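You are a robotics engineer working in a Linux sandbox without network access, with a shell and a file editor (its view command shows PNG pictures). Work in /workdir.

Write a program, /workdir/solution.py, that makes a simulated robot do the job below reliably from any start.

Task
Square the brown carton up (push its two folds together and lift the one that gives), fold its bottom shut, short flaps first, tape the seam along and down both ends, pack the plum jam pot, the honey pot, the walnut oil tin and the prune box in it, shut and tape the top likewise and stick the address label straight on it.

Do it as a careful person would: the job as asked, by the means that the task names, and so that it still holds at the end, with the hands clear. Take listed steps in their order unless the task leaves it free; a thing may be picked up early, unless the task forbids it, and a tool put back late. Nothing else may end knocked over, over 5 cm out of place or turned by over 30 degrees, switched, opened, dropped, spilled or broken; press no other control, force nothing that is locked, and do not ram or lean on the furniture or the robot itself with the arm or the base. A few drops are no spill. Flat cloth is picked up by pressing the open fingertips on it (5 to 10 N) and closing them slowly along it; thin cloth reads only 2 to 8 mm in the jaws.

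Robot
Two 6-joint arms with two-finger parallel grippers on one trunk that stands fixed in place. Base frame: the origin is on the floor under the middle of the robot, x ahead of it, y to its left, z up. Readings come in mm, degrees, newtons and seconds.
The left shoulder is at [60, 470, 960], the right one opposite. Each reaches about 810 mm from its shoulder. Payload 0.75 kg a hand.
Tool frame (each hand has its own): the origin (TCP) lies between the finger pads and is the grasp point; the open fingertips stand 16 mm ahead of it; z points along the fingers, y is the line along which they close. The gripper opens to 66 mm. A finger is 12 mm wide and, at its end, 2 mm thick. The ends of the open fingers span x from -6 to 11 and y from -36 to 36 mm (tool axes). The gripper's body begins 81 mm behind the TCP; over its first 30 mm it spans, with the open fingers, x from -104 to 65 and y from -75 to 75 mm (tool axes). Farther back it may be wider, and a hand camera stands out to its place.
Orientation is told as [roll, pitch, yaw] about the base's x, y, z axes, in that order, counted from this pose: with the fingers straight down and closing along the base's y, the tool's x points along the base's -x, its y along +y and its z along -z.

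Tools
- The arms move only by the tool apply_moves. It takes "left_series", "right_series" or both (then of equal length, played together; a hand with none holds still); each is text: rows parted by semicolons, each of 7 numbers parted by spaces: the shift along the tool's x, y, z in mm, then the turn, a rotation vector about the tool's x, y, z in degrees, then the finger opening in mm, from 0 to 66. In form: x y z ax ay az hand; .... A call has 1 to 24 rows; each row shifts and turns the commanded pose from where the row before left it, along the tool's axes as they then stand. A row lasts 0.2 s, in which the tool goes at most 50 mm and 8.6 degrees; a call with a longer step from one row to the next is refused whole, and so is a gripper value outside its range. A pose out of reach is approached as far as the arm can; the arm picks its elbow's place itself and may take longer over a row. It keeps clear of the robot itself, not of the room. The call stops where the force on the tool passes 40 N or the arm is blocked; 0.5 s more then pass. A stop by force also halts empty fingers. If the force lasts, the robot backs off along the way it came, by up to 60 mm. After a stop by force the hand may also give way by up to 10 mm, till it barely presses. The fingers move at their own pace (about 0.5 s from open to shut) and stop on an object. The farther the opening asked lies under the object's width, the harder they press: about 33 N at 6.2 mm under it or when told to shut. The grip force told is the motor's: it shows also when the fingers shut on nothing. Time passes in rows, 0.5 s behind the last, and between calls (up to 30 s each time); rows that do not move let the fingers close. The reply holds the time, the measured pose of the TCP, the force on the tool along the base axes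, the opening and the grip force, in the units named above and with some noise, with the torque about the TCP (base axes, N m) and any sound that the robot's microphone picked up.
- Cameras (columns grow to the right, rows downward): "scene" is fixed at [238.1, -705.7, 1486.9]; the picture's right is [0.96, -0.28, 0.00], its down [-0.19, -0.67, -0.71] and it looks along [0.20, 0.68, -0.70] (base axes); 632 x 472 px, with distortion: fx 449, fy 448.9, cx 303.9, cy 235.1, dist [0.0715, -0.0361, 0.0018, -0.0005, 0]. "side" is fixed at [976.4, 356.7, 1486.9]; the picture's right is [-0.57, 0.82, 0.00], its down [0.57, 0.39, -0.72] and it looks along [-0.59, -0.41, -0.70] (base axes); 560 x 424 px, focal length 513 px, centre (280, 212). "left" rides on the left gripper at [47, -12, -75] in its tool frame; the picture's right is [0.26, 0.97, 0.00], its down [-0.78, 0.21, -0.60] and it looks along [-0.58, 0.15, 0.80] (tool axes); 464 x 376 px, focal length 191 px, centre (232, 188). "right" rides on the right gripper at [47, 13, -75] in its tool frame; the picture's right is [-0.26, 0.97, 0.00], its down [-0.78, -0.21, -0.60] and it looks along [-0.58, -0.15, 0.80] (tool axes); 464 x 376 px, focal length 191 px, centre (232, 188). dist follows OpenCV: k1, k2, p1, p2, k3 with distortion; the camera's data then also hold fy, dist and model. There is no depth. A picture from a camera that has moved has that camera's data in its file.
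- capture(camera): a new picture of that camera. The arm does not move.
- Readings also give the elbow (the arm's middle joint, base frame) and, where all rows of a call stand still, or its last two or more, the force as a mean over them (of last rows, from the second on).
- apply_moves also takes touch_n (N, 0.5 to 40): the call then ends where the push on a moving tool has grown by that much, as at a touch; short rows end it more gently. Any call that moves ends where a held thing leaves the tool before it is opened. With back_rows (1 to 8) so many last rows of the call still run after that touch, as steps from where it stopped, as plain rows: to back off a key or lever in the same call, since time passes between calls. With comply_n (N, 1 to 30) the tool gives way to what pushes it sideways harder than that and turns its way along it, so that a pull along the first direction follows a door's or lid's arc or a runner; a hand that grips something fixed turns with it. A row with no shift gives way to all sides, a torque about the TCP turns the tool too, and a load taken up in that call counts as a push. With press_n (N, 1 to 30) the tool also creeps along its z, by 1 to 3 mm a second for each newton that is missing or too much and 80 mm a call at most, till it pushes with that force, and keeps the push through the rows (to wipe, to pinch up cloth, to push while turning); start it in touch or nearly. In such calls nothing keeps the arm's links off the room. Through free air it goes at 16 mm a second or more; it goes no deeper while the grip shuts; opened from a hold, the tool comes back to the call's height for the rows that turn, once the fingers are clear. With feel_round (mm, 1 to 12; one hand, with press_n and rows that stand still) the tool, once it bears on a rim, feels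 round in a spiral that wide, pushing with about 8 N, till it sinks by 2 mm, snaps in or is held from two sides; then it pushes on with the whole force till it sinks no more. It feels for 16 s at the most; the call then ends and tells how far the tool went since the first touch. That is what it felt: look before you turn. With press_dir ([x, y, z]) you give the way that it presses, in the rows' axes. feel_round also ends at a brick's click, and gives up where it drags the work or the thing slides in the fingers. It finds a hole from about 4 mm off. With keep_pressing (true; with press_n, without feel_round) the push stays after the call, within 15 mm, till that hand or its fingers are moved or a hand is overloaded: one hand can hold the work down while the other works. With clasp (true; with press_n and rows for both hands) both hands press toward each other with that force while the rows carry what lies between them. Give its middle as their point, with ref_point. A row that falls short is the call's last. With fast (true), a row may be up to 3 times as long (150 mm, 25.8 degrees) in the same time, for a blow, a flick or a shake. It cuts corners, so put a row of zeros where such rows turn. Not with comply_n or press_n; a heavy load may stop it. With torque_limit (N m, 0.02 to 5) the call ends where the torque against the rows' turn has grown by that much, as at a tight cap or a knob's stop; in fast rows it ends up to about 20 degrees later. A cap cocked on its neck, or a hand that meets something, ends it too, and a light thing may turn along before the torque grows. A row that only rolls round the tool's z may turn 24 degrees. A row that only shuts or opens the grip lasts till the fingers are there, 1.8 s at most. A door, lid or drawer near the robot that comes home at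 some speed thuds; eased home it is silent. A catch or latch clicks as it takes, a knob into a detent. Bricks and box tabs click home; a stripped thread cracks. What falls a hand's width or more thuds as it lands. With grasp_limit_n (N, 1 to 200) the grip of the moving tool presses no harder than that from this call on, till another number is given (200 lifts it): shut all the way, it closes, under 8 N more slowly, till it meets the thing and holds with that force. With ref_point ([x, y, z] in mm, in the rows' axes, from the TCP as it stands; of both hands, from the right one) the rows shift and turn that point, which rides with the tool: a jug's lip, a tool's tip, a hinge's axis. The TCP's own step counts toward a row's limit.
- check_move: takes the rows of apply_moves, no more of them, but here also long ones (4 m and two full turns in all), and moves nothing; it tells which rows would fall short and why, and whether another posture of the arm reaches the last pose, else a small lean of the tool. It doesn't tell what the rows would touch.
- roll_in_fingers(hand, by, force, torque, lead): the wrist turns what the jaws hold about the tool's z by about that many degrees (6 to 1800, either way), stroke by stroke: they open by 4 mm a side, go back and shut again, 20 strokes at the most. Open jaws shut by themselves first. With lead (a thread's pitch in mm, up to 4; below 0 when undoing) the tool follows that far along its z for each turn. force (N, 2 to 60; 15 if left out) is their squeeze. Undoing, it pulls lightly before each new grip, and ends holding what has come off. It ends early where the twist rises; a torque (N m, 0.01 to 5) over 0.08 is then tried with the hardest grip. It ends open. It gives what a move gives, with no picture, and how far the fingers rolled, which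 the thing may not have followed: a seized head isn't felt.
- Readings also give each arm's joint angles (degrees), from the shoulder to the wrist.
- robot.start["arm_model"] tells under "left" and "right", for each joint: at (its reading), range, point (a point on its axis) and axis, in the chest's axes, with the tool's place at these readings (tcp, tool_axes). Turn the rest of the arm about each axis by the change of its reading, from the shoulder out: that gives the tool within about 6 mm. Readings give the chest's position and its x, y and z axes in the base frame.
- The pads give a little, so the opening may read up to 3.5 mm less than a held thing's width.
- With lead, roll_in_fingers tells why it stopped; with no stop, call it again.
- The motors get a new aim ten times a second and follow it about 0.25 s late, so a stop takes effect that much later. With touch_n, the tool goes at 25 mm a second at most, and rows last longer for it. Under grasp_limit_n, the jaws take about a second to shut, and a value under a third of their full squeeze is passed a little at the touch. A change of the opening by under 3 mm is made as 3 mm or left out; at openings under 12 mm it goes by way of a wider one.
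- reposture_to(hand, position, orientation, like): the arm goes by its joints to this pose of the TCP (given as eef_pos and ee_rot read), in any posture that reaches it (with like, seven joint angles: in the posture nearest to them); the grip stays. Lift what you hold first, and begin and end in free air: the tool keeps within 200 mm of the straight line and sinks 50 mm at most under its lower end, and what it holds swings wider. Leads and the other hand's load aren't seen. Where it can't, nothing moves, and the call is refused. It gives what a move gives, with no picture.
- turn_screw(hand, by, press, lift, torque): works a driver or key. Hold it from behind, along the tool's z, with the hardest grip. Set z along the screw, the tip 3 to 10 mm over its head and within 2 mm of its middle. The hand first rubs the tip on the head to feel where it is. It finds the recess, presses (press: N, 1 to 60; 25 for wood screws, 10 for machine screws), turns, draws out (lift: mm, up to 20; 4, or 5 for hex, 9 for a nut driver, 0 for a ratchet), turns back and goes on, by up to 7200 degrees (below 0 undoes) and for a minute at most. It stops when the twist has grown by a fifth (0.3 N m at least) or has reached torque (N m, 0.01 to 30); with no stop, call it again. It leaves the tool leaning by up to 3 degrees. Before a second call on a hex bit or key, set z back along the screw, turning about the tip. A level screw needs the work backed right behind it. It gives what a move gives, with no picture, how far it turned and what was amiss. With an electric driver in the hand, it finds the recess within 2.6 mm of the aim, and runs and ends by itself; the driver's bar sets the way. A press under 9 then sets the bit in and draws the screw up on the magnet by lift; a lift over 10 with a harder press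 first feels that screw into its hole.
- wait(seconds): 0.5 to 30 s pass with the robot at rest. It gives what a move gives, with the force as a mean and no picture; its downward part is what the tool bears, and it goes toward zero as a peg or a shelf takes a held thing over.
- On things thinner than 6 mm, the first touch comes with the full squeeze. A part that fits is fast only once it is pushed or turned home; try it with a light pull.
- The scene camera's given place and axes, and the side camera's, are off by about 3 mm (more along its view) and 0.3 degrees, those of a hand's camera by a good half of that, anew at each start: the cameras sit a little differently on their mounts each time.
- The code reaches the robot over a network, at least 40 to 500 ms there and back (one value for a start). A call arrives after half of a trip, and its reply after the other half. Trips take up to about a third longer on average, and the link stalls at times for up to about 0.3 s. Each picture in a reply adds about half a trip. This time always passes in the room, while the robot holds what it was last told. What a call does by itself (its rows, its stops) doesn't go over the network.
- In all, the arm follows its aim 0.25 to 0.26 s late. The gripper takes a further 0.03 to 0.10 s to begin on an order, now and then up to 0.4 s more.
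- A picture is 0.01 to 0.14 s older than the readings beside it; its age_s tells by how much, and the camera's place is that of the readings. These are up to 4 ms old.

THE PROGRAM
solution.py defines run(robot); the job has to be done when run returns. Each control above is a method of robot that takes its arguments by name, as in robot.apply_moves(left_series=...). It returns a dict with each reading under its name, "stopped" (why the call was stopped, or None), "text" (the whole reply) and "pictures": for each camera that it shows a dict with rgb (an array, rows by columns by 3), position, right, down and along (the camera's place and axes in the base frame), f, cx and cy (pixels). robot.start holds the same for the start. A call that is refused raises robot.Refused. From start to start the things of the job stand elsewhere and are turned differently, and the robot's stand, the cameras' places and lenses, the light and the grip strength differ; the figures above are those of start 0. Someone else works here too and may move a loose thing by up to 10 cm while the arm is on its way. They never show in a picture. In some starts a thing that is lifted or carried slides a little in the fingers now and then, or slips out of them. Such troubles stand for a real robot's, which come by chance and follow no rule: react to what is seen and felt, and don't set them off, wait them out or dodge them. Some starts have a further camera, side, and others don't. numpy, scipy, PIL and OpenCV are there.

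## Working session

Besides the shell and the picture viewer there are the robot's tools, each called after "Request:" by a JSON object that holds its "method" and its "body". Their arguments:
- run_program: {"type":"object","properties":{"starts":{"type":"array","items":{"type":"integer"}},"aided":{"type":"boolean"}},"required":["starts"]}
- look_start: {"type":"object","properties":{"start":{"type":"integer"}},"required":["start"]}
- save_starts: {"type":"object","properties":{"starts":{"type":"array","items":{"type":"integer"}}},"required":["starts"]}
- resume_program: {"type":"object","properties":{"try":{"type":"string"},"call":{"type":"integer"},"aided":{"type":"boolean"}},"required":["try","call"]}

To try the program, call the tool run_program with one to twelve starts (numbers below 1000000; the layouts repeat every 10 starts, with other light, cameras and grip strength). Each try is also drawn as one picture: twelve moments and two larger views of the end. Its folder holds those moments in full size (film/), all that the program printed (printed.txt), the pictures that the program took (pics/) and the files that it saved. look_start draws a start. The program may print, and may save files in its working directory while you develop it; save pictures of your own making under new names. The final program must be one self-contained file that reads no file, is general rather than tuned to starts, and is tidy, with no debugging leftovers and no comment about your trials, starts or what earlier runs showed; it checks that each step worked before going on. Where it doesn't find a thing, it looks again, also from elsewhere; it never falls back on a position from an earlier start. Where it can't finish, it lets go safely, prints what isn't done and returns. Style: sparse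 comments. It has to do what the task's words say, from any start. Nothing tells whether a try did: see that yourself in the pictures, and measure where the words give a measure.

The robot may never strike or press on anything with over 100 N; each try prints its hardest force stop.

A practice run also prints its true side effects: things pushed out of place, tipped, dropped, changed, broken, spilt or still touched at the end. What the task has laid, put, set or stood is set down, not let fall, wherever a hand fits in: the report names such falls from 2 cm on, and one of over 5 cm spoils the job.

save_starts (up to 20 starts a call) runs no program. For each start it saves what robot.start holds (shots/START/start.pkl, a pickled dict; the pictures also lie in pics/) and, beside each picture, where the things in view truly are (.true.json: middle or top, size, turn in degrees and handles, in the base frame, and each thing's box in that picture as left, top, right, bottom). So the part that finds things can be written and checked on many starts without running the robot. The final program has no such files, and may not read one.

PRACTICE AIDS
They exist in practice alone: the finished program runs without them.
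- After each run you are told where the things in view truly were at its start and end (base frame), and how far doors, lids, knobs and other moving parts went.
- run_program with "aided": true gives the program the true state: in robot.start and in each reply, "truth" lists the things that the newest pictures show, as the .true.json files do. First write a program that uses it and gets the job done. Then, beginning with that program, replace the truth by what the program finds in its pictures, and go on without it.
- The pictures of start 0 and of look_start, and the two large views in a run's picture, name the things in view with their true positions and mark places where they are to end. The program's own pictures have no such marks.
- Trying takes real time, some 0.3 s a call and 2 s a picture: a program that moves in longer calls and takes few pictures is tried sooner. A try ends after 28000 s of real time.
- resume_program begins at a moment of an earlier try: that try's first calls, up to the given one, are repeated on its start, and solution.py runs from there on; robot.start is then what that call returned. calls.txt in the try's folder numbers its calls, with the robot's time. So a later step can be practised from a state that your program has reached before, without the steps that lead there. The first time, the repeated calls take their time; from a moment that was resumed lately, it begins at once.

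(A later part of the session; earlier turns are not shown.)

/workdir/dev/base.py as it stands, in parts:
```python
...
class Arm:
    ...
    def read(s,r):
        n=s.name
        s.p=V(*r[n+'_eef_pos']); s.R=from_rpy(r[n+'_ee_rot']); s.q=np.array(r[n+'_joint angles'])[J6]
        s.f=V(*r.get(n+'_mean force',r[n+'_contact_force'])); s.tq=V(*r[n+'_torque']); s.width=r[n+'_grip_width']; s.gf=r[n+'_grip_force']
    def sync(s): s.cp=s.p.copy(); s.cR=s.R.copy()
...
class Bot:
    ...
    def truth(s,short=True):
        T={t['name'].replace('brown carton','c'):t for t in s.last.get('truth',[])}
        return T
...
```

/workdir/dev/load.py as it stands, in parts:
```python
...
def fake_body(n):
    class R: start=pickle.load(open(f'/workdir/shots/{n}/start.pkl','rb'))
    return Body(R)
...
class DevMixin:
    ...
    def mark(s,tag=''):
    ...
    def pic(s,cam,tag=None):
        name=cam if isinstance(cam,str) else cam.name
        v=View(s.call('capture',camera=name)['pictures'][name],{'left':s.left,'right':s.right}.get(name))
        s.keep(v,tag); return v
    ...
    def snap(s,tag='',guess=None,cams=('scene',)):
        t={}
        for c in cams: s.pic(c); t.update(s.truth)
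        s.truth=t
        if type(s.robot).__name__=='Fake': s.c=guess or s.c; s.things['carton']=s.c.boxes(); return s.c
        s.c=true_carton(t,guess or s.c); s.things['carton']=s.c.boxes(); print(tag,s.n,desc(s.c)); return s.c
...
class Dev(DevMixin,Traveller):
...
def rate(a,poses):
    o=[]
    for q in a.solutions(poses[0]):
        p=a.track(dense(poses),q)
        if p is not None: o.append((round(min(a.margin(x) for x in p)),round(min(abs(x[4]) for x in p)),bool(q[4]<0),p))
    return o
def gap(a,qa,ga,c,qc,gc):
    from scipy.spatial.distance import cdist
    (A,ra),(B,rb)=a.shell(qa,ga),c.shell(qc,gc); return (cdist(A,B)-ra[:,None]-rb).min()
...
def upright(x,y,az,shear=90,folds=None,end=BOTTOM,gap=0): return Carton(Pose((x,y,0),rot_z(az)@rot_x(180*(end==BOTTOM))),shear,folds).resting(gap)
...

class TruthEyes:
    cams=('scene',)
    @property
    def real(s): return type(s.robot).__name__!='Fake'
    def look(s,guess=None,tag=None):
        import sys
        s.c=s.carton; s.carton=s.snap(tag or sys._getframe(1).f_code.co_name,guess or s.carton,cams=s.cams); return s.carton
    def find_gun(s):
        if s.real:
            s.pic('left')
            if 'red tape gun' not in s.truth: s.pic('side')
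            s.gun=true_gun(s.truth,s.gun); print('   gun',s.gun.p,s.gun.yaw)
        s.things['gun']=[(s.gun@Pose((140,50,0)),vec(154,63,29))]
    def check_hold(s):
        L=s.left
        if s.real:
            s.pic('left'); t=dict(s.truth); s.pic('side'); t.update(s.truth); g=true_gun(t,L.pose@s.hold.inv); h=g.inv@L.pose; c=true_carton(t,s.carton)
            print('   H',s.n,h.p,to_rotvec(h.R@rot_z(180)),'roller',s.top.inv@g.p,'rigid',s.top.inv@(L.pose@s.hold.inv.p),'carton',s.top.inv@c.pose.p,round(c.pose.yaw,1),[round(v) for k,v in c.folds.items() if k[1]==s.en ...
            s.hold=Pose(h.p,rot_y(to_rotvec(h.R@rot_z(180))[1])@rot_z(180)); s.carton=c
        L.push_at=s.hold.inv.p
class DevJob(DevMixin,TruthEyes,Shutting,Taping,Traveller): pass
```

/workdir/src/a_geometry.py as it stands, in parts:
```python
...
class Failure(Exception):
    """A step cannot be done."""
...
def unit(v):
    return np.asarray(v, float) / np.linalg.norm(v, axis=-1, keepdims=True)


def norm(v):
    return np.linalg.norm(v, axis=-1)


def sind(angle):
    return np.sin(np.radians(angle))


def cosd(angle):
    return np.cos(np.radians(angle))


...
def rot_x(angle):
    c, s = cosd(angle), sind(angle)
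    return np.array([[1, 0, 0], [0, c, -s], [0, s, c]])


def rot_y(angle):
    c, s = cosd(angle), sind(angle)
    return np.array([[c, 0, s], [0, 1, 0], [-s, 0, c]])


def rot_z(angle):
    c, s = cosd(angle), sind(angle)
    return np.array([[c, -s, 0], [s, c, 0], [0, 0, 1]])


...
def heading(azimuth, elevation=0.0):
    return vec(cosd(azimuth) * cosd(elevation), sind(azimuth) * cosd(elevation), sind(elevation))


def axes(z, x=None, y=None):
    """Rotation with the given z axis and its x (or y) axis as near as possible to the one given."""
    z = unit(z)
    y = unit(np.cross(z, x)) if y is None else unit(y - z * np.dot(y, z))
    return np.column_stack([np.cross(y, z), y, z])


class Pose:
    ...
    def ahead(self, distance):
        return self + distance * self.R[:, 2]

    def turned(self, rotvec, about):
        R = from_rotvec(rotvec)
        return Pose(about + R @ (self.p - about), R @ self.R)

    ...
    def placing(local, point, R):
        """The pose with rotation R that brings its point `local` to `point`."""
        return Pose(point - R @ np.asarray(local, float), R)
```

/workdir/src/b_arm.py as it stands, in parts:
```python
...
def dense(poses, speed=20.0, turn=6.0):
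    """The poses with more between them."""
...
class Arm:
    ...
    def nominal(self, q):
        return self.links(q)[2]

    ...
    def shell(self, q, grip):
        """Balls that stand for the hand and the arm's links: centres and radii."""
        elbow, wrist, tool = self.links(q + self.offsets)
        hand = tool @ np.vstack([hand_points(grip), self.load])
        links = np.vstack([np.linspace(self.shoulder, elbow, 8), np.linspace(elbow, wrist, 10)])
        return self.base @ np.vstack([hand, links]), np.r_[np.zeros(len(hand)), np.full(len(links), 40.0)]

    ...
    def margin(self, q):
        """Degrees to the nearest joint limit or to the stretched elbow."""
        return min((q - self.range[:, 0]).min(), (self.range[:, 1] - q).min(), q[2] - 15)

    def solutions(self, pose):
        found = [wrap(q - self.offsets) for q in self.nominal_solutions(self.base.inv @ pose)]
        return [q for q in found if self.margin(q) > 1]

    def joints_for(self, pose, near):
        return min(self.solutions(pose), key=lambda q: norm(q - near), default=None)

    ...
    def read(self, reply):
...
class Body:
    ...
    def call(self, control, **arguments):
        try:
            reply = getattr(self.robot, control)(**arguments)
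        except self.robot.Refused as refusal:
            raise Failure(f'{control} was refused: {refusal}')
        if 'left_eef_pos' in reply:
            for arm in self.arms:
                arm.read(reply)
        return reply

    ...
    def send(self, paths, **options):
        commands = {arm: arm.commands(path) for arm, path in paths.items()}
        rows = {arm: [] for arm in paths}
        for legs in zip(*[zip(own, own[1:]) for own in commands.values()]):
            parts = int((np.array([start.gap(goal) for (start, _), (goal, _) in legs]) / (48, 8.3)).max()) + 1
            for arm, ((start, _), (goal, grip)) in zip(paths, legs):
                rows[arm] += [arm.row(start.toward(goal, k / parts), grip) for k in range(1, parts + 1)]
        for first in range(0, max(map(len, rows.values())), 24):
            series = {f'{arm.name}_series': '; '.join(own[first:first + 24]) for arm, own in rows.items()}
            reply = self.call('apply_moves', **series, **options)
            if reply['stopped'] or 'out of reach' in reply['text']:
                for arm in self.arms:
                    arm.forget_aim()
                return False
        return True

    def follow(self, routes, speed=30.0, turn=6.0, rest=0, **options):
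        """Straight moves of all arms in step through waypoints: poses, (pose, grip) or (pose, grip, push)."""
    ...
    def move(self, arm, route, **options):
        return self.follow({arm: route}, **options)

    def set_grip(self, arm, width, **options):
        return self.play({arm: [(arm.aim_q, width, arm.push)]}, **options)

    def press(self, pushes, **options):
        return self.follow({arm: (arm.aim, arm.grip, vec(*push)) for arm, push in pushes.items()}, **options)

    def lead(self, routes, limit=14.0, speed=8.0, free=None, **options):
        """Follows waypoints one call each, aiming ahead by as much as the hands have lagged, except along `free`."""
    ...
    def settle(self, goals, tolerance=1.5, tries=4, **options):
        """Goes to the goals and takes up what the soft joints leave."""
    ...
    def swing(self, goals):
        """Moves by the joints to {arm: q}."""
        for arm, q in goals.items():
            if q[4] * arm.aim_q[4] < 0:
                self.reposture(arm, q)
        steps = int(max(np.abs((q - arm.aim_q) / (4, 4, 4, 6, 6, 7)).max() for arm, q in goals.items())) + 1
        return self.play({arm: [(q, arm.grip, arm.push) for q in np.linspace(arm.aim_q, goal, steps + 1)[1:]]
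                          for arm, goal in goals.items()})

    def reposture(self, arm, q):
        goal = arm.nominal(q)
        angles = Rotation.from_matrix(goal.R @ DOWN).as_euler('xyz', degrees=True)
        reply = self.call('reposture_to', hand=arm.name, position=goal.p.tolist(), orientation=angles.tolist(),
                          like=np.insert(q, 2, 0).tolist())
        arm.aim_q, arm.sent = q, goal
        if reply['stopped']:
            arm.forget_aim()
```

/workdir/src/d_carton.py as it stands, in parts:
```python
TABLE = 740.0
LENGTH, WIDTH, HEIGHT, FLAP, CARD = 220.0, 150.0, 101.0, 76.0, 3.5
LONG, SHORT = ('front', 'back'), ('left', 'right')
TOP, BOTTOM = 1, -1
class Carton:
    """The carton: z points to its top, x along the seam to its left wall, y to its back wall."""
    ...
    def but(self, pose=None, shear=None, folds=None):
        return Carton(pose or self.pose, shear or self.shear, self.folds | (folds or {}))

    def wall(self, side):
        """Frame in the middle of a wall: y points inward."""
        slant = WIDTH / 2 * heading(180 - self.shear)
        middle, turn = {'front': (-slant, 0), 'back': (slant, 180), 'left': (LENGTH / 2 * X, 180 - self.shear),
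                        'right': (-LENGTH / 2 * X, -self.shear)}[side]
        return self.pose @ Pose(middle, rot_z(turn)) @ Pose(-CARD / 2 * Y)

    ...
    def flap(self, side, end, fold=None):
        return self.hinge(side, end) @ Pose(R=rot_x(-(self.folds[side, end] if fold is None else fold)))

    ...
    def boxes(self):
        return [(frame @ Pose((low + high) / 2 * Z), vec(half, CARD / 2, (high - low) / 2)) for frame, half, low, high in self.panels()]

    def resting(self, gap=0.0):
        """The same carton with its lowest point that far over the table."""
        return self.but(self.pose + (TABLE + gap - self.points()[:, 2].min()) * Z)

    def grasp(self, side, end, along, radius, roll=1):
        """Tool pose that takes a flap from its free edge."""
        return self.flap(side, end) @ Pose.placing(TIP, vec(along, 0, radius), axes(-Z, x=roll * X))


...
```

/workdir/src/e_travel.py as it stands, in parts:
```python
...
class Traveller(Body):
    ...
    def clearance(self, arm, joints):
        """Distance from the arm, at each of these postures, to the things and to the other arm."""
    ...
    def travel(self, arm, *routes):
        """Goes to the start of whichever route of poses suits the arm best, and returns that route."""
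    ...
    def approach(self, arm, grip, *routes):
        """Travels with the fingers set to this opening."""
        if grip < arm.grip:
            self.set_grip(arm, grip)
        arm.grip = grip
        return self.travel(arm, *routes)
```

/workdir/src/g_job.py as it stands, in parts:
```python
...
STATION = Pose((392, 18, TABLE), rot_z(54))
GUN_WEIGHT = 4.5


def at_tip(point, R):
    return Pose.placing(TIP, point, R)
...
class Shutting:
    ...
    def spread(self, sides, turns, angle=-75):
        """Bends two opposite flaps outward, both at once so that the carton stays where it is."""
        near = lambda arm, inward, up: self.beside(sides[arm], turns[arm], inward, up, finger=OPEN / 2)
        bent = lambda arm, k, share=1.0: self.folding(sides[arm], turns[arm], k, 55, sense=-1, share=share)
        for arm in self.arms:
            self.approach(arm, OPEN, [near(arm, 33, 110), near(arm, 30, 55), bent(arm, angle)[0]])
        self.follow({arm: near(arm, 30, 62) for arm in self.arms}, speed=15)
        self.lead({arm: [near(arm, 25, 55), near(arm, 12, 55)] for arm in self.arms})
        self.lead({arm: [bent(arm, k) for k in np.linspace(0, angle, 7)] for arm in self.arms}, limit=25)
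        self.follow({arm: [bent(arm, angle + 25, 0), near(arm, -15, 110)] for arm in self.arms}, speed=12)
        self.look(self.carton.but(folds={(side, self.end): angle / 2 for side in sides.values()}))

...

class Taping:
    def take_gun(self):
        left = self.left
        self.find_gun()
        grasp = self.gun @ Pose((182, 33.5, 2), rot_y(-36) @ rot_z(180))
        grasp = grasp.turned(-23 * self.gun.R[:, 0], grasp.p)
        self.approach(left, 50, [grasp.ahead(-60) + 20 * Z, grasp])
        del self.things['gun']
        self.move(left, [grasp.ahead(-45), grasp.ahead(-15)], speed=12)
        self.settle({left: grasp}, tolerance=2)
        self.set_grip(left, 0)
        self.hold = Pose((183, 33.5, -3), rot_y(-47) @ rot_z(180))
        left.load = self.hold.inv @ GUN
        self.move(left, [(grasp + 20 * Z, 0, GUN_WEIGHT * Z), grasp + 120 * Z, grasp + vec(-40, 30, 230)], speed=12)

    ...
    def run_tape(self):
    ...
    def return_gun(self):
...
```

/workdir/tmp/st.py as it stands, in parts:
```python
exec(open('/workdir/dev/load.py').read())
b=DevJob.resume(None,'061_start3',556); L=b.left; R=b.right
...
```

```bash
cd /workdir; mkdir -p old; cp src/g_job.py old/g_job_064.py; rm src/g_job.py
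cat >> src/d_carton.py <<'E'
GOODS = {'plum jam pot': vec(52, 52, 62), 'honey pot': vec(52, 52, 62),
         'walnut oil tin': vec(70, 40, 60), 'prune box': vec(85, 45, 40)}
LABEL = vec(114, 76, 0)
E
cat > src/g_square.py <<'E'
BACK, FRONT = ('back', BOTTOM), ('front', BOTTOM)
CREASE = Pose(-HEIGHT / 2 * Z, axes(Y, x=Z))
OPENING_PLACE = Pose((420, 25, TABLE + 2))
SQUEEZING_PLACE = Pose((420, -30, TABLE), rot_z(43))
STATION = Pose((378, 40, TABLE), rot_z(45))


def at_tip(point, R):
    return Pose.placing(TIP, point, R)


def slanted(azimuth, elevation):
    return axes(heading(azimuth, elevation), x=-Z)


def require(condition, complaint):
    if not condition:
        raise Failure(complaint)


class Squaring:
    """Opens the flat carton and leaves it square at the station, bottom up."""

    @property
    def crease(self):
        """Frame of the lying carton's lowest bottom crease: x toward its top, y toward its left fold."""
        return self.carton.wall('front') @ CREASE

    def lying(self, crease, shear, fold):
        carton = self.carton.but(shear=shear, folds={BACK: fold})
        return carton.but(crease @ (carton.wall('front') @ CREASE).inv @ carton.pose)

    def standing(self, place, shear, back, front=0.0, gap=0.0):
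        return Carton(place @ Pose(R=rot_x(180)), shear, {BACK: back, FRONT: front}).resting(gap)

    def holds_card(self, arm):
        return 1.2 < arm.width < 5.5

    def take_flap(self, arm, grasp, grip=36):
        """Grips the flap that `grasp` tells for a carton."""
        for _ in range(3):
            self.approach(arm, grip, [grasp(self.carton).ahead(-60), grasp(self.carton)])
            self.look()
            self.lead({arm: [grasp(self.carton).ahead(-back) for back in (52, 40, 18)]}, speed=12)
            self.settle({arm: grasp(self.carton)}, tolerance=3, tries=2)
            self.set_grip(arm, 0)
            if self.holds_card(arm):
                return
            self.let_go(arm)
        raise Failure(f'the {arm.name} hand cannot grip the flap')

    def let_go(self, *arms):
        self.follow({arm: (arm.aim, 40, 0 * Z) for arm in arms}, rest=2)
        self.follow({arm: arm.aim.ahead(-60) for arm in arms}, speed=12)

    def hold_flat(self):
        """Presses a left fingertip on the carton, after sliding it to where there is room to open it."""
        left = self.left
        spot = lambda crease, up: at_tip(crease @ vec(55, -95, 9 + up), axes(heading(-55, -58), x=heading(35)))
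        self.approach(left, 0, [spot(self.crease, 70), spot(self.crease, 0), spot(OPENING_PLACE, 0)])
        self.look()
        start = self.crease
        self.lead({left: [spot(start, 40), spot(start, 12), (spot(start, 2), 0, -3 * Z), (spot(start, 0), 0, -6 * Z)]})
        goal = Pose(OPENING_PLACE.p, start.R)
        if start.gap(goal)[0] > 15:
            self.lead({left: [spot(each, 0) for each in dense([start, goal], 15)[1:]]}, free=Z, limit=25)
            self.carton = self.lying(goal, self.carton.shear, 0)
        self.press({left: -10 * Z}, rest=1)
        self.look()

    def catch_flap(self, height):
        """Slides the right hand's lower finger under the upper bottom flap, lifts it and grips it."""
        right, crease = self.right, self.crease
        finger = lambda out, up: crease @ Pose.placing(TIP + 34 * Y, vec(-out, -127, up), rot_y(38) @ axes(X, x=-Y))
        arc = [finger(radius * cosd(angle), 6 + radius * sind(angle))
               for angle, radius in ((4, 68), (10, 63), (18, 56), (26, 50), (34, 47), (38, 46), (38, 46))]
        self.approach(right, OPEN, [finger(95, 70), finger(88, height), *arc])
        self.lead({right: [finger(92, 25), finger(90, 10)]}, speed=15)
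        self.settle({right: finger(87, height)})
        self.move(right, right.aim + 20 * crease.R[:, 0], speed=4, rest=2)
        self.lead({right: arc})
        self.move(right, [(right.aim @ Pose((0, 31 * k, 0)), OPEN * (1 - k)) for k in (0.25, 0.5, 0.75, 1)], speed=4, rest=3)
        return self.holds_card(right)

    def raise_flap(self):
        """Leaves the upper bottom flap standing up, as a handle."""
        left, right = self.left, self.right
        self.hold_flat()
        for height in (2, 0.5, 3.5, 2):
            if self.catch_flap(height):
                break
            self.let_go(right)
            self.look()
        else:
            raise Failure('no finger gets under the flap')
        self.move(left, [(left.aim + 25 * Z, 0, 0 * Z), left.aim + vec(-20, 120, 120)], speed=15)
        self.look(self.carton.but(folds={BACK: -38}))
        along, _, radius = self.carton.flap(*BACK).inv @ (right.pose @ TIP)
        bent = lambda fold: self.lying(OPENING_PLACE, 2, fold).grasp(*BACK, along, radius, -1)
        self.lead({right: [bent(fold) for fold in (-45, -60, -75, -88, -92, -75, -55, -48)]})
        self.let_go(right)
        self.look(self.lying(OPENING_PLACE, 2, -46))

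    def by_back_flap(self, carton):
        return carton.grasp(*BACK, -68, 42, -1)

    def by_front_flap(self, carton):
        return carton.grasp(*FRONT, -82, 42)

    def open_sleeve(self):
        """The left hand pins the side on the table; the right lifts the free fold and pushes it toward the other."""
        left, right = self.left, self.right
        self.take_flap(right, self.by_back_flap)
        self.lead({right: [self.by_back_flap(self.lying(OPENING_PLACE, 2, -50))] * 2})
        self.look(self.lying(OPENING_PLACE, 2, -50))
        crease = self.crease
        pin = lambda out, left_by, up, slope: crease @ at_tip(vec(-out, left_by - 68, up), axes(heading(-8, -slope), x=-Y))
        self.approach(left, 0, [pin(100, 60, 110, 48), pin(85, 10, 45, 45), pin(50, 0, 2, 41)])
        self.lead({left: [pin(85, 10, 45, 45), pin(62, 0, 20, 42), pin(50, 0, 8, 41), pin(50, 0, 8, 41)]}, speed=12)
        self.move(left, (left.aim - 6 * Z, 0, -15 * Z), rest=1)
        opened = lambda shear: self.by_back_flap(self.lying(crease, shear, -50))
        self.lead({right: [opened(shear) for shear in (6, 12, 20, 30, 40, 50, 62, 75, 88, 100, 112, 120, 120)]}, limit=25)
        self.move(right, [opened(shear) for shear in (105, 90, 78, 68)], speed=10, rest=1)
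        self.move(left, (pin(50, 0, 14, 41), 0, 0 * Z))
        self.lead({left: [pin(62, 0, 24, 44), pin(85, 0, 40, 48), pin(102, 5, 50, 50), pin(104, 80, 60, 50)]}, speed=12)
        self.look(self.lying(crease, 66, -50))
        require(45 < self.carton.shear < 110 and self.holds_card(right), 'the carton has not opened')
        self.travel(left, at_tip(vec(340, 260, 1020), slanted(-50, -60)))

    def stand_up(self):
        """Lifts the sleeve by its flap and stands it on its top flaps."""
        right, place = self.right, SQUEEZING_PLACE
        self.look()
        start, way = self.carton, []
        for share in np.linspace(0, 1, 13):
            tip, turn = 74 * share, (place.yaw - start.pose.yaw) * np.clip((share - 0.2) / 0.7, 0, 1)
            pose = Pose(start.pose.p + share * (place.p - start.pose.p), rot_z(turn) @ rot_y(tip) @ start.pose.R)
            way.append(start.but(pose, folds={BACK: -50 + 9 * (cosd(tip) - 1.4 * sind(tip))}).resting(18))
        self.move(right, [self.by_back_flap(carton) for carton in way], speed=15, rest=1)
        for fold in (-42, -32):
            self.settle({right: self.by_back_flap(self.standing(place, start.shear, fold))}, tolerance=3, tries=2)
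        self.look(self.standing(place, start.shear + 4, -32))
        require(self.carton.pose.R[2, 2] < -0.97 and self.holds_card(right), 'the carton does not stand')

    def carry(self, cartons, push=0.0, **options):
        """Moves both hands, on the long bottom flaps, through these states of the carton."""
        effort = lambda carton: push * max(0, carton.shear - 70) / 70 * carton.pose.R @ heading(90 - carton.shear)
        self.lead({self.left: [(self.by_front_flap(carton), 0, -effort(carton)) for carton in cartons],
                   self.right: [(self.by_back_flap(carton), 0, effort(carton)) for carton in cartons]}, speed=10, **options)

    def squeeze(self, peak):
        """Pushes the folds on past square, so that the creases spring back to it."""
        sheared = lambda shear: self.standing(SQUEEZING_PLACE, shear, -30, -22, 3)
        self.carry([sheared(shear) for shear in np.arange(peak, self.carton.shear, -10)[::-1]] + [sheared(peak)], 6)
        self.look(sheared(peak))
        self.carry([sheared(shear) for shear in (125, 110, 98, 90, 90)])

    def square_up(self):
        self.raise_flap()
        self.open_sleeve()
        self.stand_up()
        self.take_flap(self.left, lambda carton: self.by_front_flap(carton.but(folds={FRONT: carton.folds[FRONT] - 12})), 50)
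        self.squeeze(142)
        self.carry([self.standing(SQUEEZING_PLACE, 90, fold, fold, 1) for fold in (-45, -60, -75, -75, -55, -40)])
        self.carry([self.standing(place, 90, -38, -38, 4) for place in dense([SQUEEZING_PLACE, self.station], 30)[1:]]
                   + [self.standing(self.station, 90, -38, -38)] * 2)
        self.let_go(*self.arms)
        self.look(self.standing(self.station, 88, -38, -38))
E
cat > src/h_shut.py <<'E'
class Shutting:
    """Folding the flaps of the carton's upper end. Places are given along the seam, toward the left arm, and up."""

    @property
    def top(self):
        return Pose(self.carton.pose.p + HEIGHT / 2 * Z, rot_z(self.carton.pose.yaw))

    @property
    def end(self):
        return TOP if self.carton.pose.R[2, 2] > 0 else BOTTOM

    @property
    def short_flaps(self):
        return {self.left: 'left', self.right: 'right'}

    @property
    def long_flaps(self):
        return dict(zip(self.arms, LONG[::-self.end]))

    def fold_of(self, side):
        return self.carton.folds[side, self.end]

    def expect(self, fold, *sides):
        self.look(self.carton.but(folds={(side, self.end): fold for side in sides}))

    def beside(self, side, R, inward, up, along=0.0, finger=0.0):
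        """Tool pose with the inner fingertip at this place from the middle of a crease."""
        hinge = self.carton.hinge(side, self.end)
        point = TIP + Y * np.sign(hinge.R[:, 1] @ R[:, 1]) * finger
        return Pose.placing(point, hinge @ vec(along, inward, up), R)

    def folding(self, side, R, angle, radius, along=0.0, grip=OPEN, sense=1, share=1.0):
        """Waypoint at which a fingertip holds a flap at this angle, from outside (sense 1) or from inside."""
        normal = sense * vec(0, cosd(angle), -sind(angle))
        _, inward, up = radius * vec(0, sind(angle), cosd(angle)) - (4 if grip else 7) * normal
        torque = (5.8 if side in SHORT else 9.0) * (12 + 0.33 * abs(angle))
        push = self.carton.hinge(side, self.end).R @ normal * share * torque / radius
        return self.beside(side, R, inward, up, along, grip / 2), grip, push

    def over_flap(self, side, tilt, lean=0.0, roll=1):
        return self.carton.hinge(side, self.end).R @ rot_y(lean) @ rot_x(tilt) @ axes(-Z, x=roll * X)

    def spread(self, sides, turns, angle=-75):
        """Bends two opposite flaps outward, both at once so that the carton stays where it is."""
        near = lambda arm, inward, up: self.beside(sides[arm], turns[arm], inward, up, finger=OPEN / 2)
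        bent = lambda arm, k, share=1.0: self.folding(sides[arm], turns[arm], k, 55, sense=-1, share=share)
        for arm in self.arms:
            self.approach(arm, OPEN, [near(arm, 33, 110), near(arm, 30, 55), bent(arm, angle)[0]])
        self.look()
        self.follow({arm: [near(arm, 33, 105), near(arm, 30, 62)] for arm in self.arms}, speed=15)
        self.lead({arm: [near(arm, 25, 55), near(arm, 12, 55)] for arm in self.arms})
        self.lead({arm: [bent(arm, k) for k in np.linspace(0, angle, 7)] for arm in self.arms}, limit=25)
        self.follow({arm: [bent(arm, angle + 25, 0), near(arm, -15, 110)] for arm in self.arms}, speed=12)
        self.expect(angle / 2, *sides.values())

    def spread_flaps(self):
        """Makes room for the hand that packs."""
        short, long = self.short_flaps, self.long_flaps
        self.spread(short, {arm: self.over_flap(side, 12, roll=-1) for arm, side in short.items()})
        self.spread(long, {self.left: self.over_flap(long[self.left], 18, roll=-1),
                           self.right: self.over_flap(long[self.right], 8, -28, -1)})

    def fold_short_flaps(self, angle=113):
        sides = self.short_flaps
        turns = {arm: self.over_flap(side, 14) for arm, side in sides.items()}
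        near = lambda arm, inward, up: self.beside(sides[arm], turns[arm], inward, up, finger=OPEN / 2)
        bent = lambda arm, k, share=1.0: self.folding(sides[arm], turns[arm], k, 52, share=share)
        out = FLAP * sind(min(0, *map(self.fold_of, SHORT))) - 26
        for arm in self.arms:
            self.approach(arm, OPEN, [near(arm, out, 95), near(arm, out, 50), bent(arm, angle)[0]])
        self.look()
        self.lead({arm: [near(arm, out, 85), near(arm, out, 58)] + [near(arm, k, 51) for k in np.arange(out + 8, -15, 19)]
                   for arm in self.arms})
        self.lead({arm: [bent(arm, k) for k in (-3, 15, 35, 60, 85, 100, angle)] for arm in self.arms}, limit=20)
        self.follow({arm: [bent(arm, 90, 0.3), bent(arm, 60, 0), near(arm, 35, 100)] for arm in self.arms}, speed=10)
        self.expect(61, *SHORT)

    def closing(self, arm, angle, share=1.0):
        """Waypoint of a shut hand that folds its long flap."""
        turn, along = (slanted(-90, -40), 20) if arm is self.left else (slanted(55, -30), -20)
        radius = 60 - max(0, angle - 48) / 4
        return self.folding(self.long_flaps[arm], self.top.R @ turn, angle, radius, along, 0, share=share)

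    def come_behind(self, arm):
        """Brings a shut hand to the outside of its long flap. Returns the angles to fold it through."""
        side = self.long_flaps[arm]
        start = min(0, self.fold_of(side))
        touch = self.closing(arm, 0)[0]
        near = lambda out, up: touch + self.carton.hinge(side, self.end).R @ vec(0, FLAP * sind(start) - out, up)
        self.approach(arm, 0, [near(31, 2), near(5, -10), touch, self.closing(arm, 88)[0]])
        self.lead({arm: [near(19, -7), near(5, -10)]})
        return [k for k in (-30, -15, 0, 12, 24, 36, 48) if k > start]

    def holding(self, across, up, grip, push):
        """Waypoint of the right hand over the far end of the seam."""
        return self.top @ at_tip(vec(70, across, up), slanted(40, -36)), grip, -push * Z

    def fold_long_flaps(self):
        """The left hand lies across both short flaps till the first long flap covers them."""
        left, right, sides = self.left, self.right, self.long_flaps
        bar = lambda up, push, along=-58: (self.top @ at_tip(vec(along, 48, up), axes(heading(180, -38), x=-Y)), 0, -push * Z)
        angles = self.come_behind(right)
        self.approach(left, 0, [bar(95, 0)[0], bar(-9, 0)[0]])
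        self.look()
        self.lead({left: [bar(66, 0), bar(46, 0), bar(26, 2), bar(8, 4), bar(-5, 7), bar(-9, 9)]})
        self.lead({right: [self.closing(right, k) for k in angles]}, limit=25)
        self.move(left, [bar(22, 0), bar(95, 0, -40)], speed=12)
        self.lead({right: [self.closing(right, k) for k in (60, 75, 88)]}, limit=25)
        self.expect(89, *SHORT, sides[right])
        self.lead({right: [self.holding(-28, 8, 0, 5), self.holding(-28, 6, 0, 10)]}, free=Z)
        self.look()
        self.lead({left: [self.closing(left, k) for k in self.come_behind(left) + [60, 75, 88, 90]]}, limit=25)
        self.expect(90, sides[left])
        self.lead({right: [self.holding(-28, 12, 0, 3), self.holding(-26, 14, OPEN, 2), self.holding(-10, 14, OPEN, 2),
                           self.holding(0, 13, OPEN, 3), self.holding(0, 7, OPEN, 12)]})
        self.press({right: -15 * Z}, rest=1)
        self.move(left, [(left.aim + 30 * Z, 0, 0 * Z), left.aim.ahead(-60) + 50 * Z], speed=15)
        self.look()
E
python - <<'E'
s=open('/workdir/old/g_job_064.py').read()
t=s[s.index('class Taping:'):]
open('/workdir/src/i_tape.py','w').write('GUN_WEIGHT = 4.5\n\n\n'+t)
E
cat > src/j_pack.py <<'E'
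# Where each thing goes: along and across the seam, its turn, and how far the hand leans on it.
SLOTS = {'plum jam pot': (5, -44, 85, 18), 'honey pot': (5, 44, 90, -13),
         'walnut oil tin': (70, 0, 180, 14), 'prune box': (-62, 0, 0, 14)}


class Packing:
    def clasping(self, place, roll, tilt, twist=0.0, out=0.0, force=10.0):
        """Waypoints of both hands on the end walls of the carton, rolled by this much from bottom up."""
        frame = place @ Pose(R=rot_x(180 - roll))
        return {arm: (at_tip(frame @ vec(sign * (113.5 + 22 * sind(abs(tilt)) + out), 0, 15),
                             rot_z(twist) @ frame.R @ axes(vec(-sign * cosd(tilt), 0, sind(tilt)), y=-Z)),
                      40, -sign * force * frame.R[:, 0]) for arm, sign in zip(self.arms, (1, -1))}

    def turn_over(self):
        together = lambda steps: {arm: [step[arm] for step in steps] for arm in self.arms}
        aloft, goal = Pose((420, -20, 928), rot_z(90)), self.station + (HEIGHT / 2 + 2) * Z
        here = lambda: self.top - HEIGHT / 2 * Z
        rolling = [self.clasping(aloft, 180 * k, 36 * (max(0, 1 - 3 * k) - max(0, 3 * k - 2))) for k in np.linspace(0, 1, 13)]
        way = lambda: [self.clasping(here() @ Pose(25 * Z, rot_z(10)), 0, 36, 6), *rolling, self.clasping(goal + 30 * Z, 180, -36, 6)]
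        for arm in (self.right, self.left):
            self.approach(arm, 40, [step[arm][0] for step in (self.clasping(here(), 0, 36, 6, 28), *way())])
        self.look()
        self.settle({arm: pose for arm, (pose, *_) in self.clasping(here(), 0, 36, 6, 8).items()}, tolerance=2.5)
        self.lead(together([self.clasping(here(), 0, 36, 6, 0, force) for force in (2, 10)]))
        self.follow({arm: [(pose + arm.lag, *rest) for pose, *rest in route] for arm, route in together(way()).items()}, speed=14)
        self.lead(together([self.clasping(goal + up * Z, 180, -36, 6) for up in (15, 6, 0)]))
        self.follow(together([self.clasping(goal + up * Z, 180, -36, 6, out, 0) for up, out in ((0, 0), (15, 30), (110, 45))]), speed=10)
        self.look(Carton(goal, self.carton.shear, {(side, BOTTOM): 90 for side in LONG + SHORT}))

    def within_reach(self, pose, reach):
        """The pose leaned toward the left shoulder by as much as the arm needs."""
        pivot = np.cross(Z, unit((self.left.shoulder - pose.p) * vec(1, 1, 0)))
        leaned = [pose.turned(angle * pivot, pose.p) for angle in range(0, 40, 2)]
        return next((each for each in leaned if norm(each.ahead(-self.left.hand).p - self.left.shoulder) < reach), leaned[-1])

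    def pack(self, name):
        left, (_, width, height), (along, across, turn, lean) = self.left, GOODS[name], SLOTS[name]
        hold = Pose((height - 6) * Z, axes(vec(-sind(lean), 0, -cosd(lean)), x=X))
        slot = lambda: Pose((*self.carton.pose.p[:2], TABLE + 7), self.top.R) @ Pose((along, across, 0), rot_z(turn))
        over = lambda up: self.within_reach(slot() @ hold + up * Z, 565 if up > 80 else 575)
        thing = self.find_thing(name)
        turns = (thing.yaw, thing.yaw + 180) if 'pot' not in name else slot().yaw + np.arange(-90, 91, 30)
        picks = [Pose(thing.p, rot_z(angle)) @ hold for angle in turns]
        del self.things[name]
        left.grip = min(OPEN, width + 22)
        room = lambda pick: min((self.clearance(left, [left.joints_for(pick + up * Z, q) if left.solutions(pick + up * Z) else q
                                                       for up in (0, 50, 100)]).min() for q in left.solutions(pick)), default=0)
        best = max(map(room, picks))
        pick = self.travel(left, *[[pick + 70 * Z, pick, pick + 190 * Z, over(175), over(120), over(0)]
                                   for pick in picks if room(pick) >= min(best, 15) - 2])[1]
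        pick = pick + self.find_thing(name).p - thing.p
        del self.things[name]
        self.lead({left: [pick + up * Z for up in (65, 45, 30, 12, 0)]})
        self.set_grip(left, 0)
        self.move(left, [pick + 30 * Z, pick + 190 * Z, over(175), over(120)], speed=25)
        self.lead({left: [over(90), over(76), over(74)]}, speed=15)
        self.lead({left: [over(45), over(20)]}, speed=10)
        self.settle({left: over(1)}, tolerance=3)
        self.set_grip(left, width + 9)
        self.move(left, [left.aim + 30 * Z, over(100), over(150)], speed=15, rest=1)
        self.look()
E
python - <<'E'
import re
s=open('/workdir/dev/load.py').read()
s=s[:s.index('class TruthEyes:')]+'''class TruthEyes:
    cams=('scene',); station=STATION; known={}
    @property
    def real(s): return type(s.robot).__name__!='Fake'
    def look(s,guess=None,tag=None):
        import sys
        s.c=s.carton; s.carton=s.snap(tag or sys._getframe(1).f_code.co_name,guess or s.carton,cams=s.cams); return s.carton
    @classmethod
    def fresh(cls,robot,n,layout=None):
        s=Dev.fresh.__func__(cls,robot,n); T={}; layout=n%10 if layout is None else layout
        for f in _g.glob(f'/workdir/shots/{layout}/pics/*.true.json')+_g.glob(f'/workdir/shots/1{layout}/pics/*.true.json'):
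            for t in json.load(open(f))['things']: T[t['name']]=t
        c=T['brown carton']; s.carton=lying(*c['centre'][:2],c['yaw']+90); s.things['carton']=s.carton.boxes(); s.known=T
        g=T.get('red tape gun',dict(centre=[710,214,769],yaw=-90)); R=rot_z(g['yaw']+90)@np.column_stack([Y,X,-Z])
        s.gun=s.gun_home=Pose.placing(vec(140,50.5,0),vec(*g['centre']),R); s.things['gun']=[(s.gun@Pose((140,50,0)),vec(154,63,29))]
        for name in GOODS: s.note_thing(name)
        s.note_label(); return s
    def note_thing(s,name):
        t=s.known[name]; P=Pose((*t['centre'][:2],740),rot_z(t['yaw']+90)); s.things[name]=[(P+GOODS[name][2]/2*Z,GOODS[name]/2)]; return P
    def note_label(s):
        t=s.known['address label']; s.label=Pose(t['centre'],rot_z(t['yaw']+90)); s.things['feeder']=[(s.label@Pose((36,0,-37)),vec(60,60,38))]; return s.label
    def update(s,name,cams):
        if s.real:
            for c in cams:
                s.pic(c)
                if name in s.truth: s.known[name]=s.truth[name]; break
    def find_thing(s,name): s.update(name,('left','side','scene')); return s.note_thing(name)
    def find_label(s): s.update('address label',('right','scene')); return s.note_label()
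'''+s[s.index('    def find_gun(s):'):]
s=s.replace('class DevJob(DevMixin,TruthEyes,Shutting,Taping,Traveller): pass','class DevJob(DevMixin,TruthEyes,Squaring,Shutting,Taping,Packing,Traveller): pass')
open('/workdir/dev/load.py','w').write(s)
E
cat > dev/dry.py <<'E'
# kinematic dry run of solution.py: python dev/dry.py [start] [-v]; prints per job step: min q2, min margin, min |q4|, min arm gap, min furniture clearance
import sys,os,runpy
exec(open('/workdir/dev/load.py').read())
stats={}
LOW={'call','send','play','follow','move','lead','settle','press','set_grip','swing','reposture','travel','approach','reply','apply_moves','reposture_to','wait','<genexpr>','<listcomp>','carry','roll'}
class Fake:
    dry=True
    class Refused(Exception): pass
    def __init__(s,n):
        s.start=pickle.load(open(f'/workdir/shots/{n}/start.pkl','rb')); s.truth=json.load(open(f'/workdir/shots/{n}/pics/000_scene.true.json'))['things']; s.order=[]
    def reply(s,**k):
        b=sys._getframe(2).f_locals['self']; r=dict(stopped=None,text='',t=0,truth=s.truth)
        for a in b.arms:
            P=a.nominal(a.aim_q); r.update({a.name+'_eef_pos':P.p,a.name+'_ee_rot':Rotation.from_matrix(P.R@DOWN).as_euler('xyz',degrees=True),a.name+'_joint angles':np.insert(a.aim_q,2,0),a.name+'_contact_force':[0,0,0],a.name+'_grip_width':max(a.grip,3.0)})
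        (A,ra),(B,rb)=[a.shell(a.aim_q,a.grip) for a in b.arms]; d=(cdist(A,B)-ra[:,None]-rb).min()
        f=sys._getframe(1)
        while f.f_code.co_name in LOW: f=f.f_back
        key=f.f_code.co_name
        if not s.order or s.order[-1][0]!=key: s.order.append([key,np.full(9,999.),0])
        fur=[min((norm(np.maximum(np.abs(fr.inv@P)-h,0))-rr).min() for fr,h in FURNITURE[1:]) for P,rr in ((A,ra),(B,rb))]
        v=np.r_[[a.aim_q[2]+a.offsets[2] for a in b.arms],[a.margin(a.aim_q) for a in b.arms],[abs(a.aim_q[4]) for a in b.arms],d,fur]
        s.order[-1][1]=np.minimum(s.order[-1][1],v); s.order[-1][2]+=1
        return r
    def apply_moves(s,**k):
        for key,v in k.items():
            if key.endswith('series'):
                for row in v.split(';'):
                    x=np.array(row.split(),float); assert norm(x[:3])<=50 and norm(x[3:6])<=8.6,(key,x)
        return s.reply()
    def wait(s,**k): return s.reply()
    def reposture_to(s,**k):
        b=sys._getframe(1).f_locals['self']; a=[a for a in b.arms if a.name==k['hand']][0]; a.aim_q=np.delete(k['like'],2); return s.reply()
    def capture(s,camera): return dict(pictures={camera:s.start['pictures'].get(camera,s.start['pictures']['scene'])},truth=s.truth)
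os.makedirs('/workdir/tmp/dry',exist_ok=True); os.chdir('/workdir/tmp/dry')
import io,contextlib
F=Fake(int(sys.argv[1]) if len(sys.argv)>1 else 3)
try:
    with contextlib.redirect_stdout(io.StringIO() if '-v' not in sys.argv else sys.stdout) as o:
        runpy.run_path(os.environ.get('SOL','/workdir/solution.py'))['run'](F)
finally:
    print('step               calls  q2 L,R  margin   |q4|   gap  furniture')
    for k,v,n in F.order:
        bad=min(v[:2])<48 or min(v[2:4])<7 or min(v[4:6])<8 or v[6]<22 or min(v[7:])<5
        if bad or '-a' in sys.argv: print(f'{k:18s} {n:3d} ',' '.join(f'{x:4.0f}' for x in v),'<<' if bad else '')
print('dry ok',sum(o[2] for o in F.order),'calls')
E
cat > solution.py <<'E'
exec(open('/workdir/dev/load.py').read())
def run(robot):
    b=DevJob.fresh(robot,3)
    b.square_up(); b.mark('square')
    def shut():
        b.fold_short_flaps(); b.mark('short'); b.fold_long_flaps(); b.mark('held'); b.take_gun(); b.mark('gun'); b.run_tape(); b.mark('taped'); b.return_gun(); b.look(); b.mark('back')
    shut(); b.turn_over(); b.mark('over'); b.spread_flaps(); b.mark('spread')
    for n in GOODS: b.pack(n)
    b.mark('packed'); shut()
E
time python dev/dry.py 3 -a 2>&1 | tail -60
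```

```text
step               calls  q2 L,R  margin   |q4|   gap  furniture
hold_flat            8    52   52    9   21   37  105  102   77   77 
catch_flap          14    52  104    9   30   37   46    4   77   16 <<
raise_flap           9    88   72   41   27   34   38   40   77   38 
let_go               2    88  105   41   35   34   40   58   77   43 
take_flap            8    88  109   41   43   34   35   58   77   37 
open_sleeve         30    73   61   10   27   34   32    4    4   77 <<
stand_up             4   119   71   59   30   54   87  366   77   77 
take_flap            6    60   75   41   39   76   87  168   77   77 
squeeze             14    74   36   45   20   58   88   77   77   77 <<
square_up           11   107   59   45   17    1   89  222   77   68 <<
let_go               2   123   49   54   26   26   89  218   77   77 
mark                 1   124   49   54   26   36  100  280   77   77 
Traceback (most recent call last):
  File "/workdir/dev/dry.py", line 39, in <module>
    runpy.run_path(os.environ.get('SOL','/workdir/solution.py'))['run'](F)
    ~~~~~~~~~~~~~~~~~~~~~~~~~~~~~~~~~~~~~~~~~~~~~~~~~~~~~~~~~~~~~~~~~~~^^^
  File "/workdir/solution.py", line 7, in run
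    shut(); b.turn_over(); b.mark('over'); b.spread_flaps(); b.mark('spread')
    ~~~~^^
  File "/workdir/solution.py", line 6, in shut
    b.fold_short_flaps(); b.mark('short'); b.fold_long_flaps(); b.mark('held'); b.take_gun(); b.mark('gun'); b.run_tape(); b.mark('taped'); b.return_gun(); b.look(); b.mark('back')
    ~~~~~~~~~~~~~~~~~~^^
  File "/workdir/src/h_shut.py", line 70, in fold_short_flaps
    self.approach(arm, OPEN, [near(arm, out, 95), near(arm, out, 50), bent(arm, angle)[0]])
    ~~~~~~~~~~~~~^^^^^^^^^^^^^^^^^^^^^^^^^^^^^^^^^^^^^^^^^^^^^^^^^^^^^^^^^^^^^^^^^^^^^^^^^^
  File "/workdir/src/e_travel.py", line 86, in approach
    return self.travel(arm, *routes)
           ~~~~~~~~~~~^^^^^^^^^^^^^^
  File "/workdir/src/e_travel.py", line 79, in travel
    raise Failure(f'the {arm.name} arm finds no way to {np.round(poses[0].p)}')
<run_path>.Failure: the left arm finds no way to [ 504.  159. 1016.]
real	0m1.719s
user	0m1.649s
sys	0m0.148s
```

```bash
cd /workdir; python - <<'E'
s=open('dev/dry.py').read()
s=s.replace("        s.order[-1][1]=np","        if os.environ.get('STEP')==key: print('   line',f.f_lineno,' '.join(f'{x:4.0f}' for x in v),b.left.aim@TIP,b.right.aim@TIP,file=sys.stderr)\n        s.order[-1][1]=np")
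open('dev/dry.py','w').write(s)
s=open('src/d_carton.py').read()
s=s.replace('''    def grasp(self, side, end, along, radius, roll=1):
        """Tool pose that takes a flap from its free edge."""
        return self.flap(side, end) @ Pose.placing(TIP, vec(along, 0, radius), axes(-Z, x=roll * X))''','''    def grasp(self, side, end, along, radius, roll=1, lean=0.0):
        """Tool pose that takes a flap from its free edge."""
        return self.flap(side, end) @ Pose.placing(TIP, vec(along, 0, radius), rot_y(lean) @ axes(-Z, x=roll * X))''')
open('src/d_carton.py','w').write(s)
s=open('src/g_square.py').read()
s=s.replace("x=heading(35)","x=heading(215)").replace("carton.grasp(*BACK, -68, 42, -1)","carton.grasp(*BACK, -62, 44, -1, -16)").replace("carton.grasp(*FRONT, -82, 42)","carton.grasp(*FRONT, -75, 44, 1, -18)")
open('src/g_square.py','w').write(s)
s=open('src/h_shut.py').read()
s=s.replace("turns = {arm: self.over_flap(side, 14) for arm, side in sides.items()}","turns = {self.left: self.over_flap('left', 10, 22 * self.end, self.end), self.right: self.over_flap('right', 16, 0, -self.end)}")
open('src/h_shut.py','w').write(s)
E
python - <<'E'
exec(open('/workdir/dev/load.py').read())
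b=DevJob(type('R',(),dict(start=pickle.load(open('/workdir/shots/3/start.pkl','rb')))))
for end in (BOTTOM,TOP):
    b.carton=upright(378,40,45,end=end,folds={(s,BOTTOM):90 for s in LONG+SHORT} if end==TOP else {})
    for arm,side in b.short_flaps.items():
        for lean in (-22,0,22):
            for roll in (1,-1):
                R=b.over_flap(side,12,lean,roll)
                ps=[b.beside(side,R,-70 if end==TOP else -26,95,finger=33),b.beside(side,R,-70 if end==TOP else -26,50,finger=33)]+[b.folding(side,R,k,52)[0] for k in (0,60,113)]
                print(end,arm.name,lean,roll,'z',(b.top.R.T@R[:,2]).round(2).tolist(),'x',(b.top.R.T@R[:,0]).round(1).tolist(),[(*o[:3],round(min(q[2] for q in o[3]))) for o in rate(arm,ps)])
E
```

```text
-1 left -22 1 z [-0.21, 0.37, -0.91] x [0.0, 0.9, 0.4] []
-1 left -22 -1 z [-0.21, 0.37, -0.91] x [-0.0, -0.9, -0.4] []
-1 left 0 1 z [-0.21, 0.0, -0.98] x [-0.0, 1.0, 0.0] [(6, 82, False, 21)]
-1 left 0 -1 z [-0.21, 0.0, -0.98] x [0.0, -1.0, 0.0] [(3, 81, False, 28)]
-1 left 22 1 z [-0.21, -0.37, -0.91] x [0.0, 0.9, -0.4] [(45, 48, False, 69), (13, 48, True, 69)]
-1 left 22 -1 z [-0.21, -0.37, -0.91] x [-0.0, -0.9, 0.4] [(14, 48, False, 71), (13, 48, True, 71)]
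-1 right -22 1 z [0.21, -0.37, -0.91] x [-0.0, -0.9, 0.4] [(38, 71, False, 74), (20, 71, True, 74)]
-1 right -22 -1 z [0.21, -0.37, -0.91] x [0.0, 0.9, -0.4] [(38, 71, False, 74), (20, 71, True, 74)]
-1 right 0 1 z [0.21, -0.0, -0.98] x [0.0, -1.0, 0.0] [(44, 59, False, 81)]
-1 right 0 -1 z [0.21, -0.0, -0.98] x [-0.0, 1.0, -0.0] [(44, 58, False, 81)]
-1 right 22 1 z [0.21, 0.37, -0.91] x [0.0, -0.9, -0.4] [(46, 53, False, 87), (16, 53, True, 87)]
-1 right 22 -1 z [0.21, 0.37, -0.91] x [-0.0, 0.9, 0.4] [(46, 53, False, 88), (17, 53, True, 88)]
1 left -22 1 z [-0.21, 0.37, -0.91] x [0.0, 0.9, 0.4] []
1 left -22 -1 z [-0.21, 0.37, -0.91] x [-0.0, -0.9, -0.4] []
1 left 0 1 z [-0.21, 0.0, -0.98] x [-0.0, 1.0, 0.0] [(22, 71, False, 39), (5, 71, True, 39)]
1 left 0 -1 z [-0.21, 0.0, -0.98] x [0.0, -1.0, 0.0] [(5, 70, False, 42), (6, 70, True, 42)]
1 left 22 1 z [-0.21, -0.37, -0.91] x [0.0, 0.9, -0.4] [(37, 38, False, 75), (17, 38, True, 75)]
1 left 22 -1 z [-0.21, -0.37, -0.91] x [-0.0, -0.9, 0.4] [(19, 37, False, 76), (17, 37, True, 76)]
1 right -22 1 z [0.21, -0.37, -0.91] x [-0.0, -0.9, 0.4] [(31, 62, False, 81), (22, 62, True, 81)]
1 right -22 -1 z [0.21, -0.37, -0.91] x [0.0, 0.9, -0.4] [(32, 62, False, 81), (22, 62, True, 81)]
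1 right 0 1 z [0.21, -0.0, -0.98] x [0.0, -1.0, 0.0] [(38, 47, False, 88)]
1 right 0 -1 z [0.21, -0.0, -0.98] x [-0.0, 1.0, 0.0] [(38, 47, False, 89)]
1 right 22 1 z [0.21, 0.37, -0.91] x [-0.0, -0.9, -0.4] [(39, 41, False, 94), (20, 41, True, 94)]
1 right 22 -1 z [0.21, 0.37, -0.91] x [0.0, 0.9, 0.4] [(39, 41, False, 94), (20, 41, True, 94)]
```

```bash
cd /workdir; python - <<'E'
s=open('src/h_shut.py').read()
s=s.replace("turns = {self.left: self.over_flap('left', 10, 22 * self.end, self.end), self.right: self.over_flap('right', 16, 0, -self.end)}","turns = self.over_short_flaps()")
s=s.replace("    def spread(self, sides","    def over_short_flaps(self):\n        return {self.left: self.over_flap('left', 13, 16), self.right: self.over_flap('right', 14)}\n\n    def spread(self, sides")
s=s.replace("""        short, long = self.short_flaps, self.long_flaps
        self.spread(short, {arm: self.over_flap(side, 12, roll=-1) for arm, side in short.items()})
""","""        long = self.long_flaps
        self.spread(self.short_flaps, self.over_short_flaps())
""")
open('src/h_shut.py','w').write(s)
E
python dev/dry.py 3 -a 2>&1 | tail -60
```

```text
step               calls  q2 L,R  margin   |q4|   gap  furniture
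hold_flat            7    51   52    9   21   38  105  105   77   77 
catch_flap          14    52   97    9   30   38   46    5   77   21 <<
raise_flap           9    88   72   41   27   35   38   34   77   38 
let_go               2    88  105   41   35   35   40   86   77   43 
take_flap            8    88  109   41   36   35   27  100   77   36 
open_sleeve         31    73   79   14   37   12   17   27    4   77 <<
stand_up             4   119   87   59   49   54   67  378   77   77 
take_flap            6    57   92   36   53   80   67  209   77   77 
squeeze             14    75   65   45   37   61   68   85   77   77 
square_up           11   105   78   41   27   30   68  241   77   77 
let_go               2   121   77   57   44   39   68  215   77   77 
mark                 1   121   77   57   47   48   76  293   77   77 
fold_short_flaps    15    55   76   38   45   57   49   80   77   77 
mark                 1    60   76   43   53   82   73  114   77   77 
come_behind          6    60   72   43   39   82   64  114   77   77 
fold_long_flaps     22    60   70   19   30   75   38   14   77   77 <<
come_behind          5   125   70   28   30   12   38  140   77   77 
fold_long_flaps     18   114   69   49   30   15   36   18   77   77 <<
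mark                 1   116   69   62   30   26   36   51   77   77 
take_gun             6    58   69   10   30   46   36  115   68   77 
run_tape            35    47   69   31   30   29   14   21   52   77 <<
return_gun           9    49  113    5   65   63   27  263    0   77 <<
mark                 1    58  113   16   65   68   27  448   77   77 
turn_over           17    36  113    9   36   68   12  226   77    0 <<
mark                 1    36  136   12   36  107   20  316   77   67 <<
spread              32    63   72   33   35   35   20   44   38   24 
mark                 1   108   72   67   41   54   51  143   77   77 
pack                70    51   72   19   41   34   51    1   77   77 <<
mark                 1    52   72   28   41   87   51    4   77   77 <<
fold_short_flaps    17    64   72   12   39   50   43   81   77   40 
mark                 1    74   87   42   51   68   60  114   77   77 
come_behind          6    74   78   42   32   68   60  114   77   77 
fold_long_flaps     22    74   73   26   24   68   34   14   77   77 <<
come_behind          5   139   73   19   24   12   34  139   57   77 
fold_long_flaps     18   118   72   40   24   15   31   20   57   77 <<
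mark                 1   124   72   54   24   17   31   51   77   77 
take_gun             7    58   72   10   24   46   31  117   68   77 
run_tape            35    42   72   27   24   37   10   21   11   77 <<
return_gun           8    49  119    5   59   63   21  253    0   77 <<
mark                 1    58  119   16   59   68   21  438   77   77 
dry ok 471 calls
```

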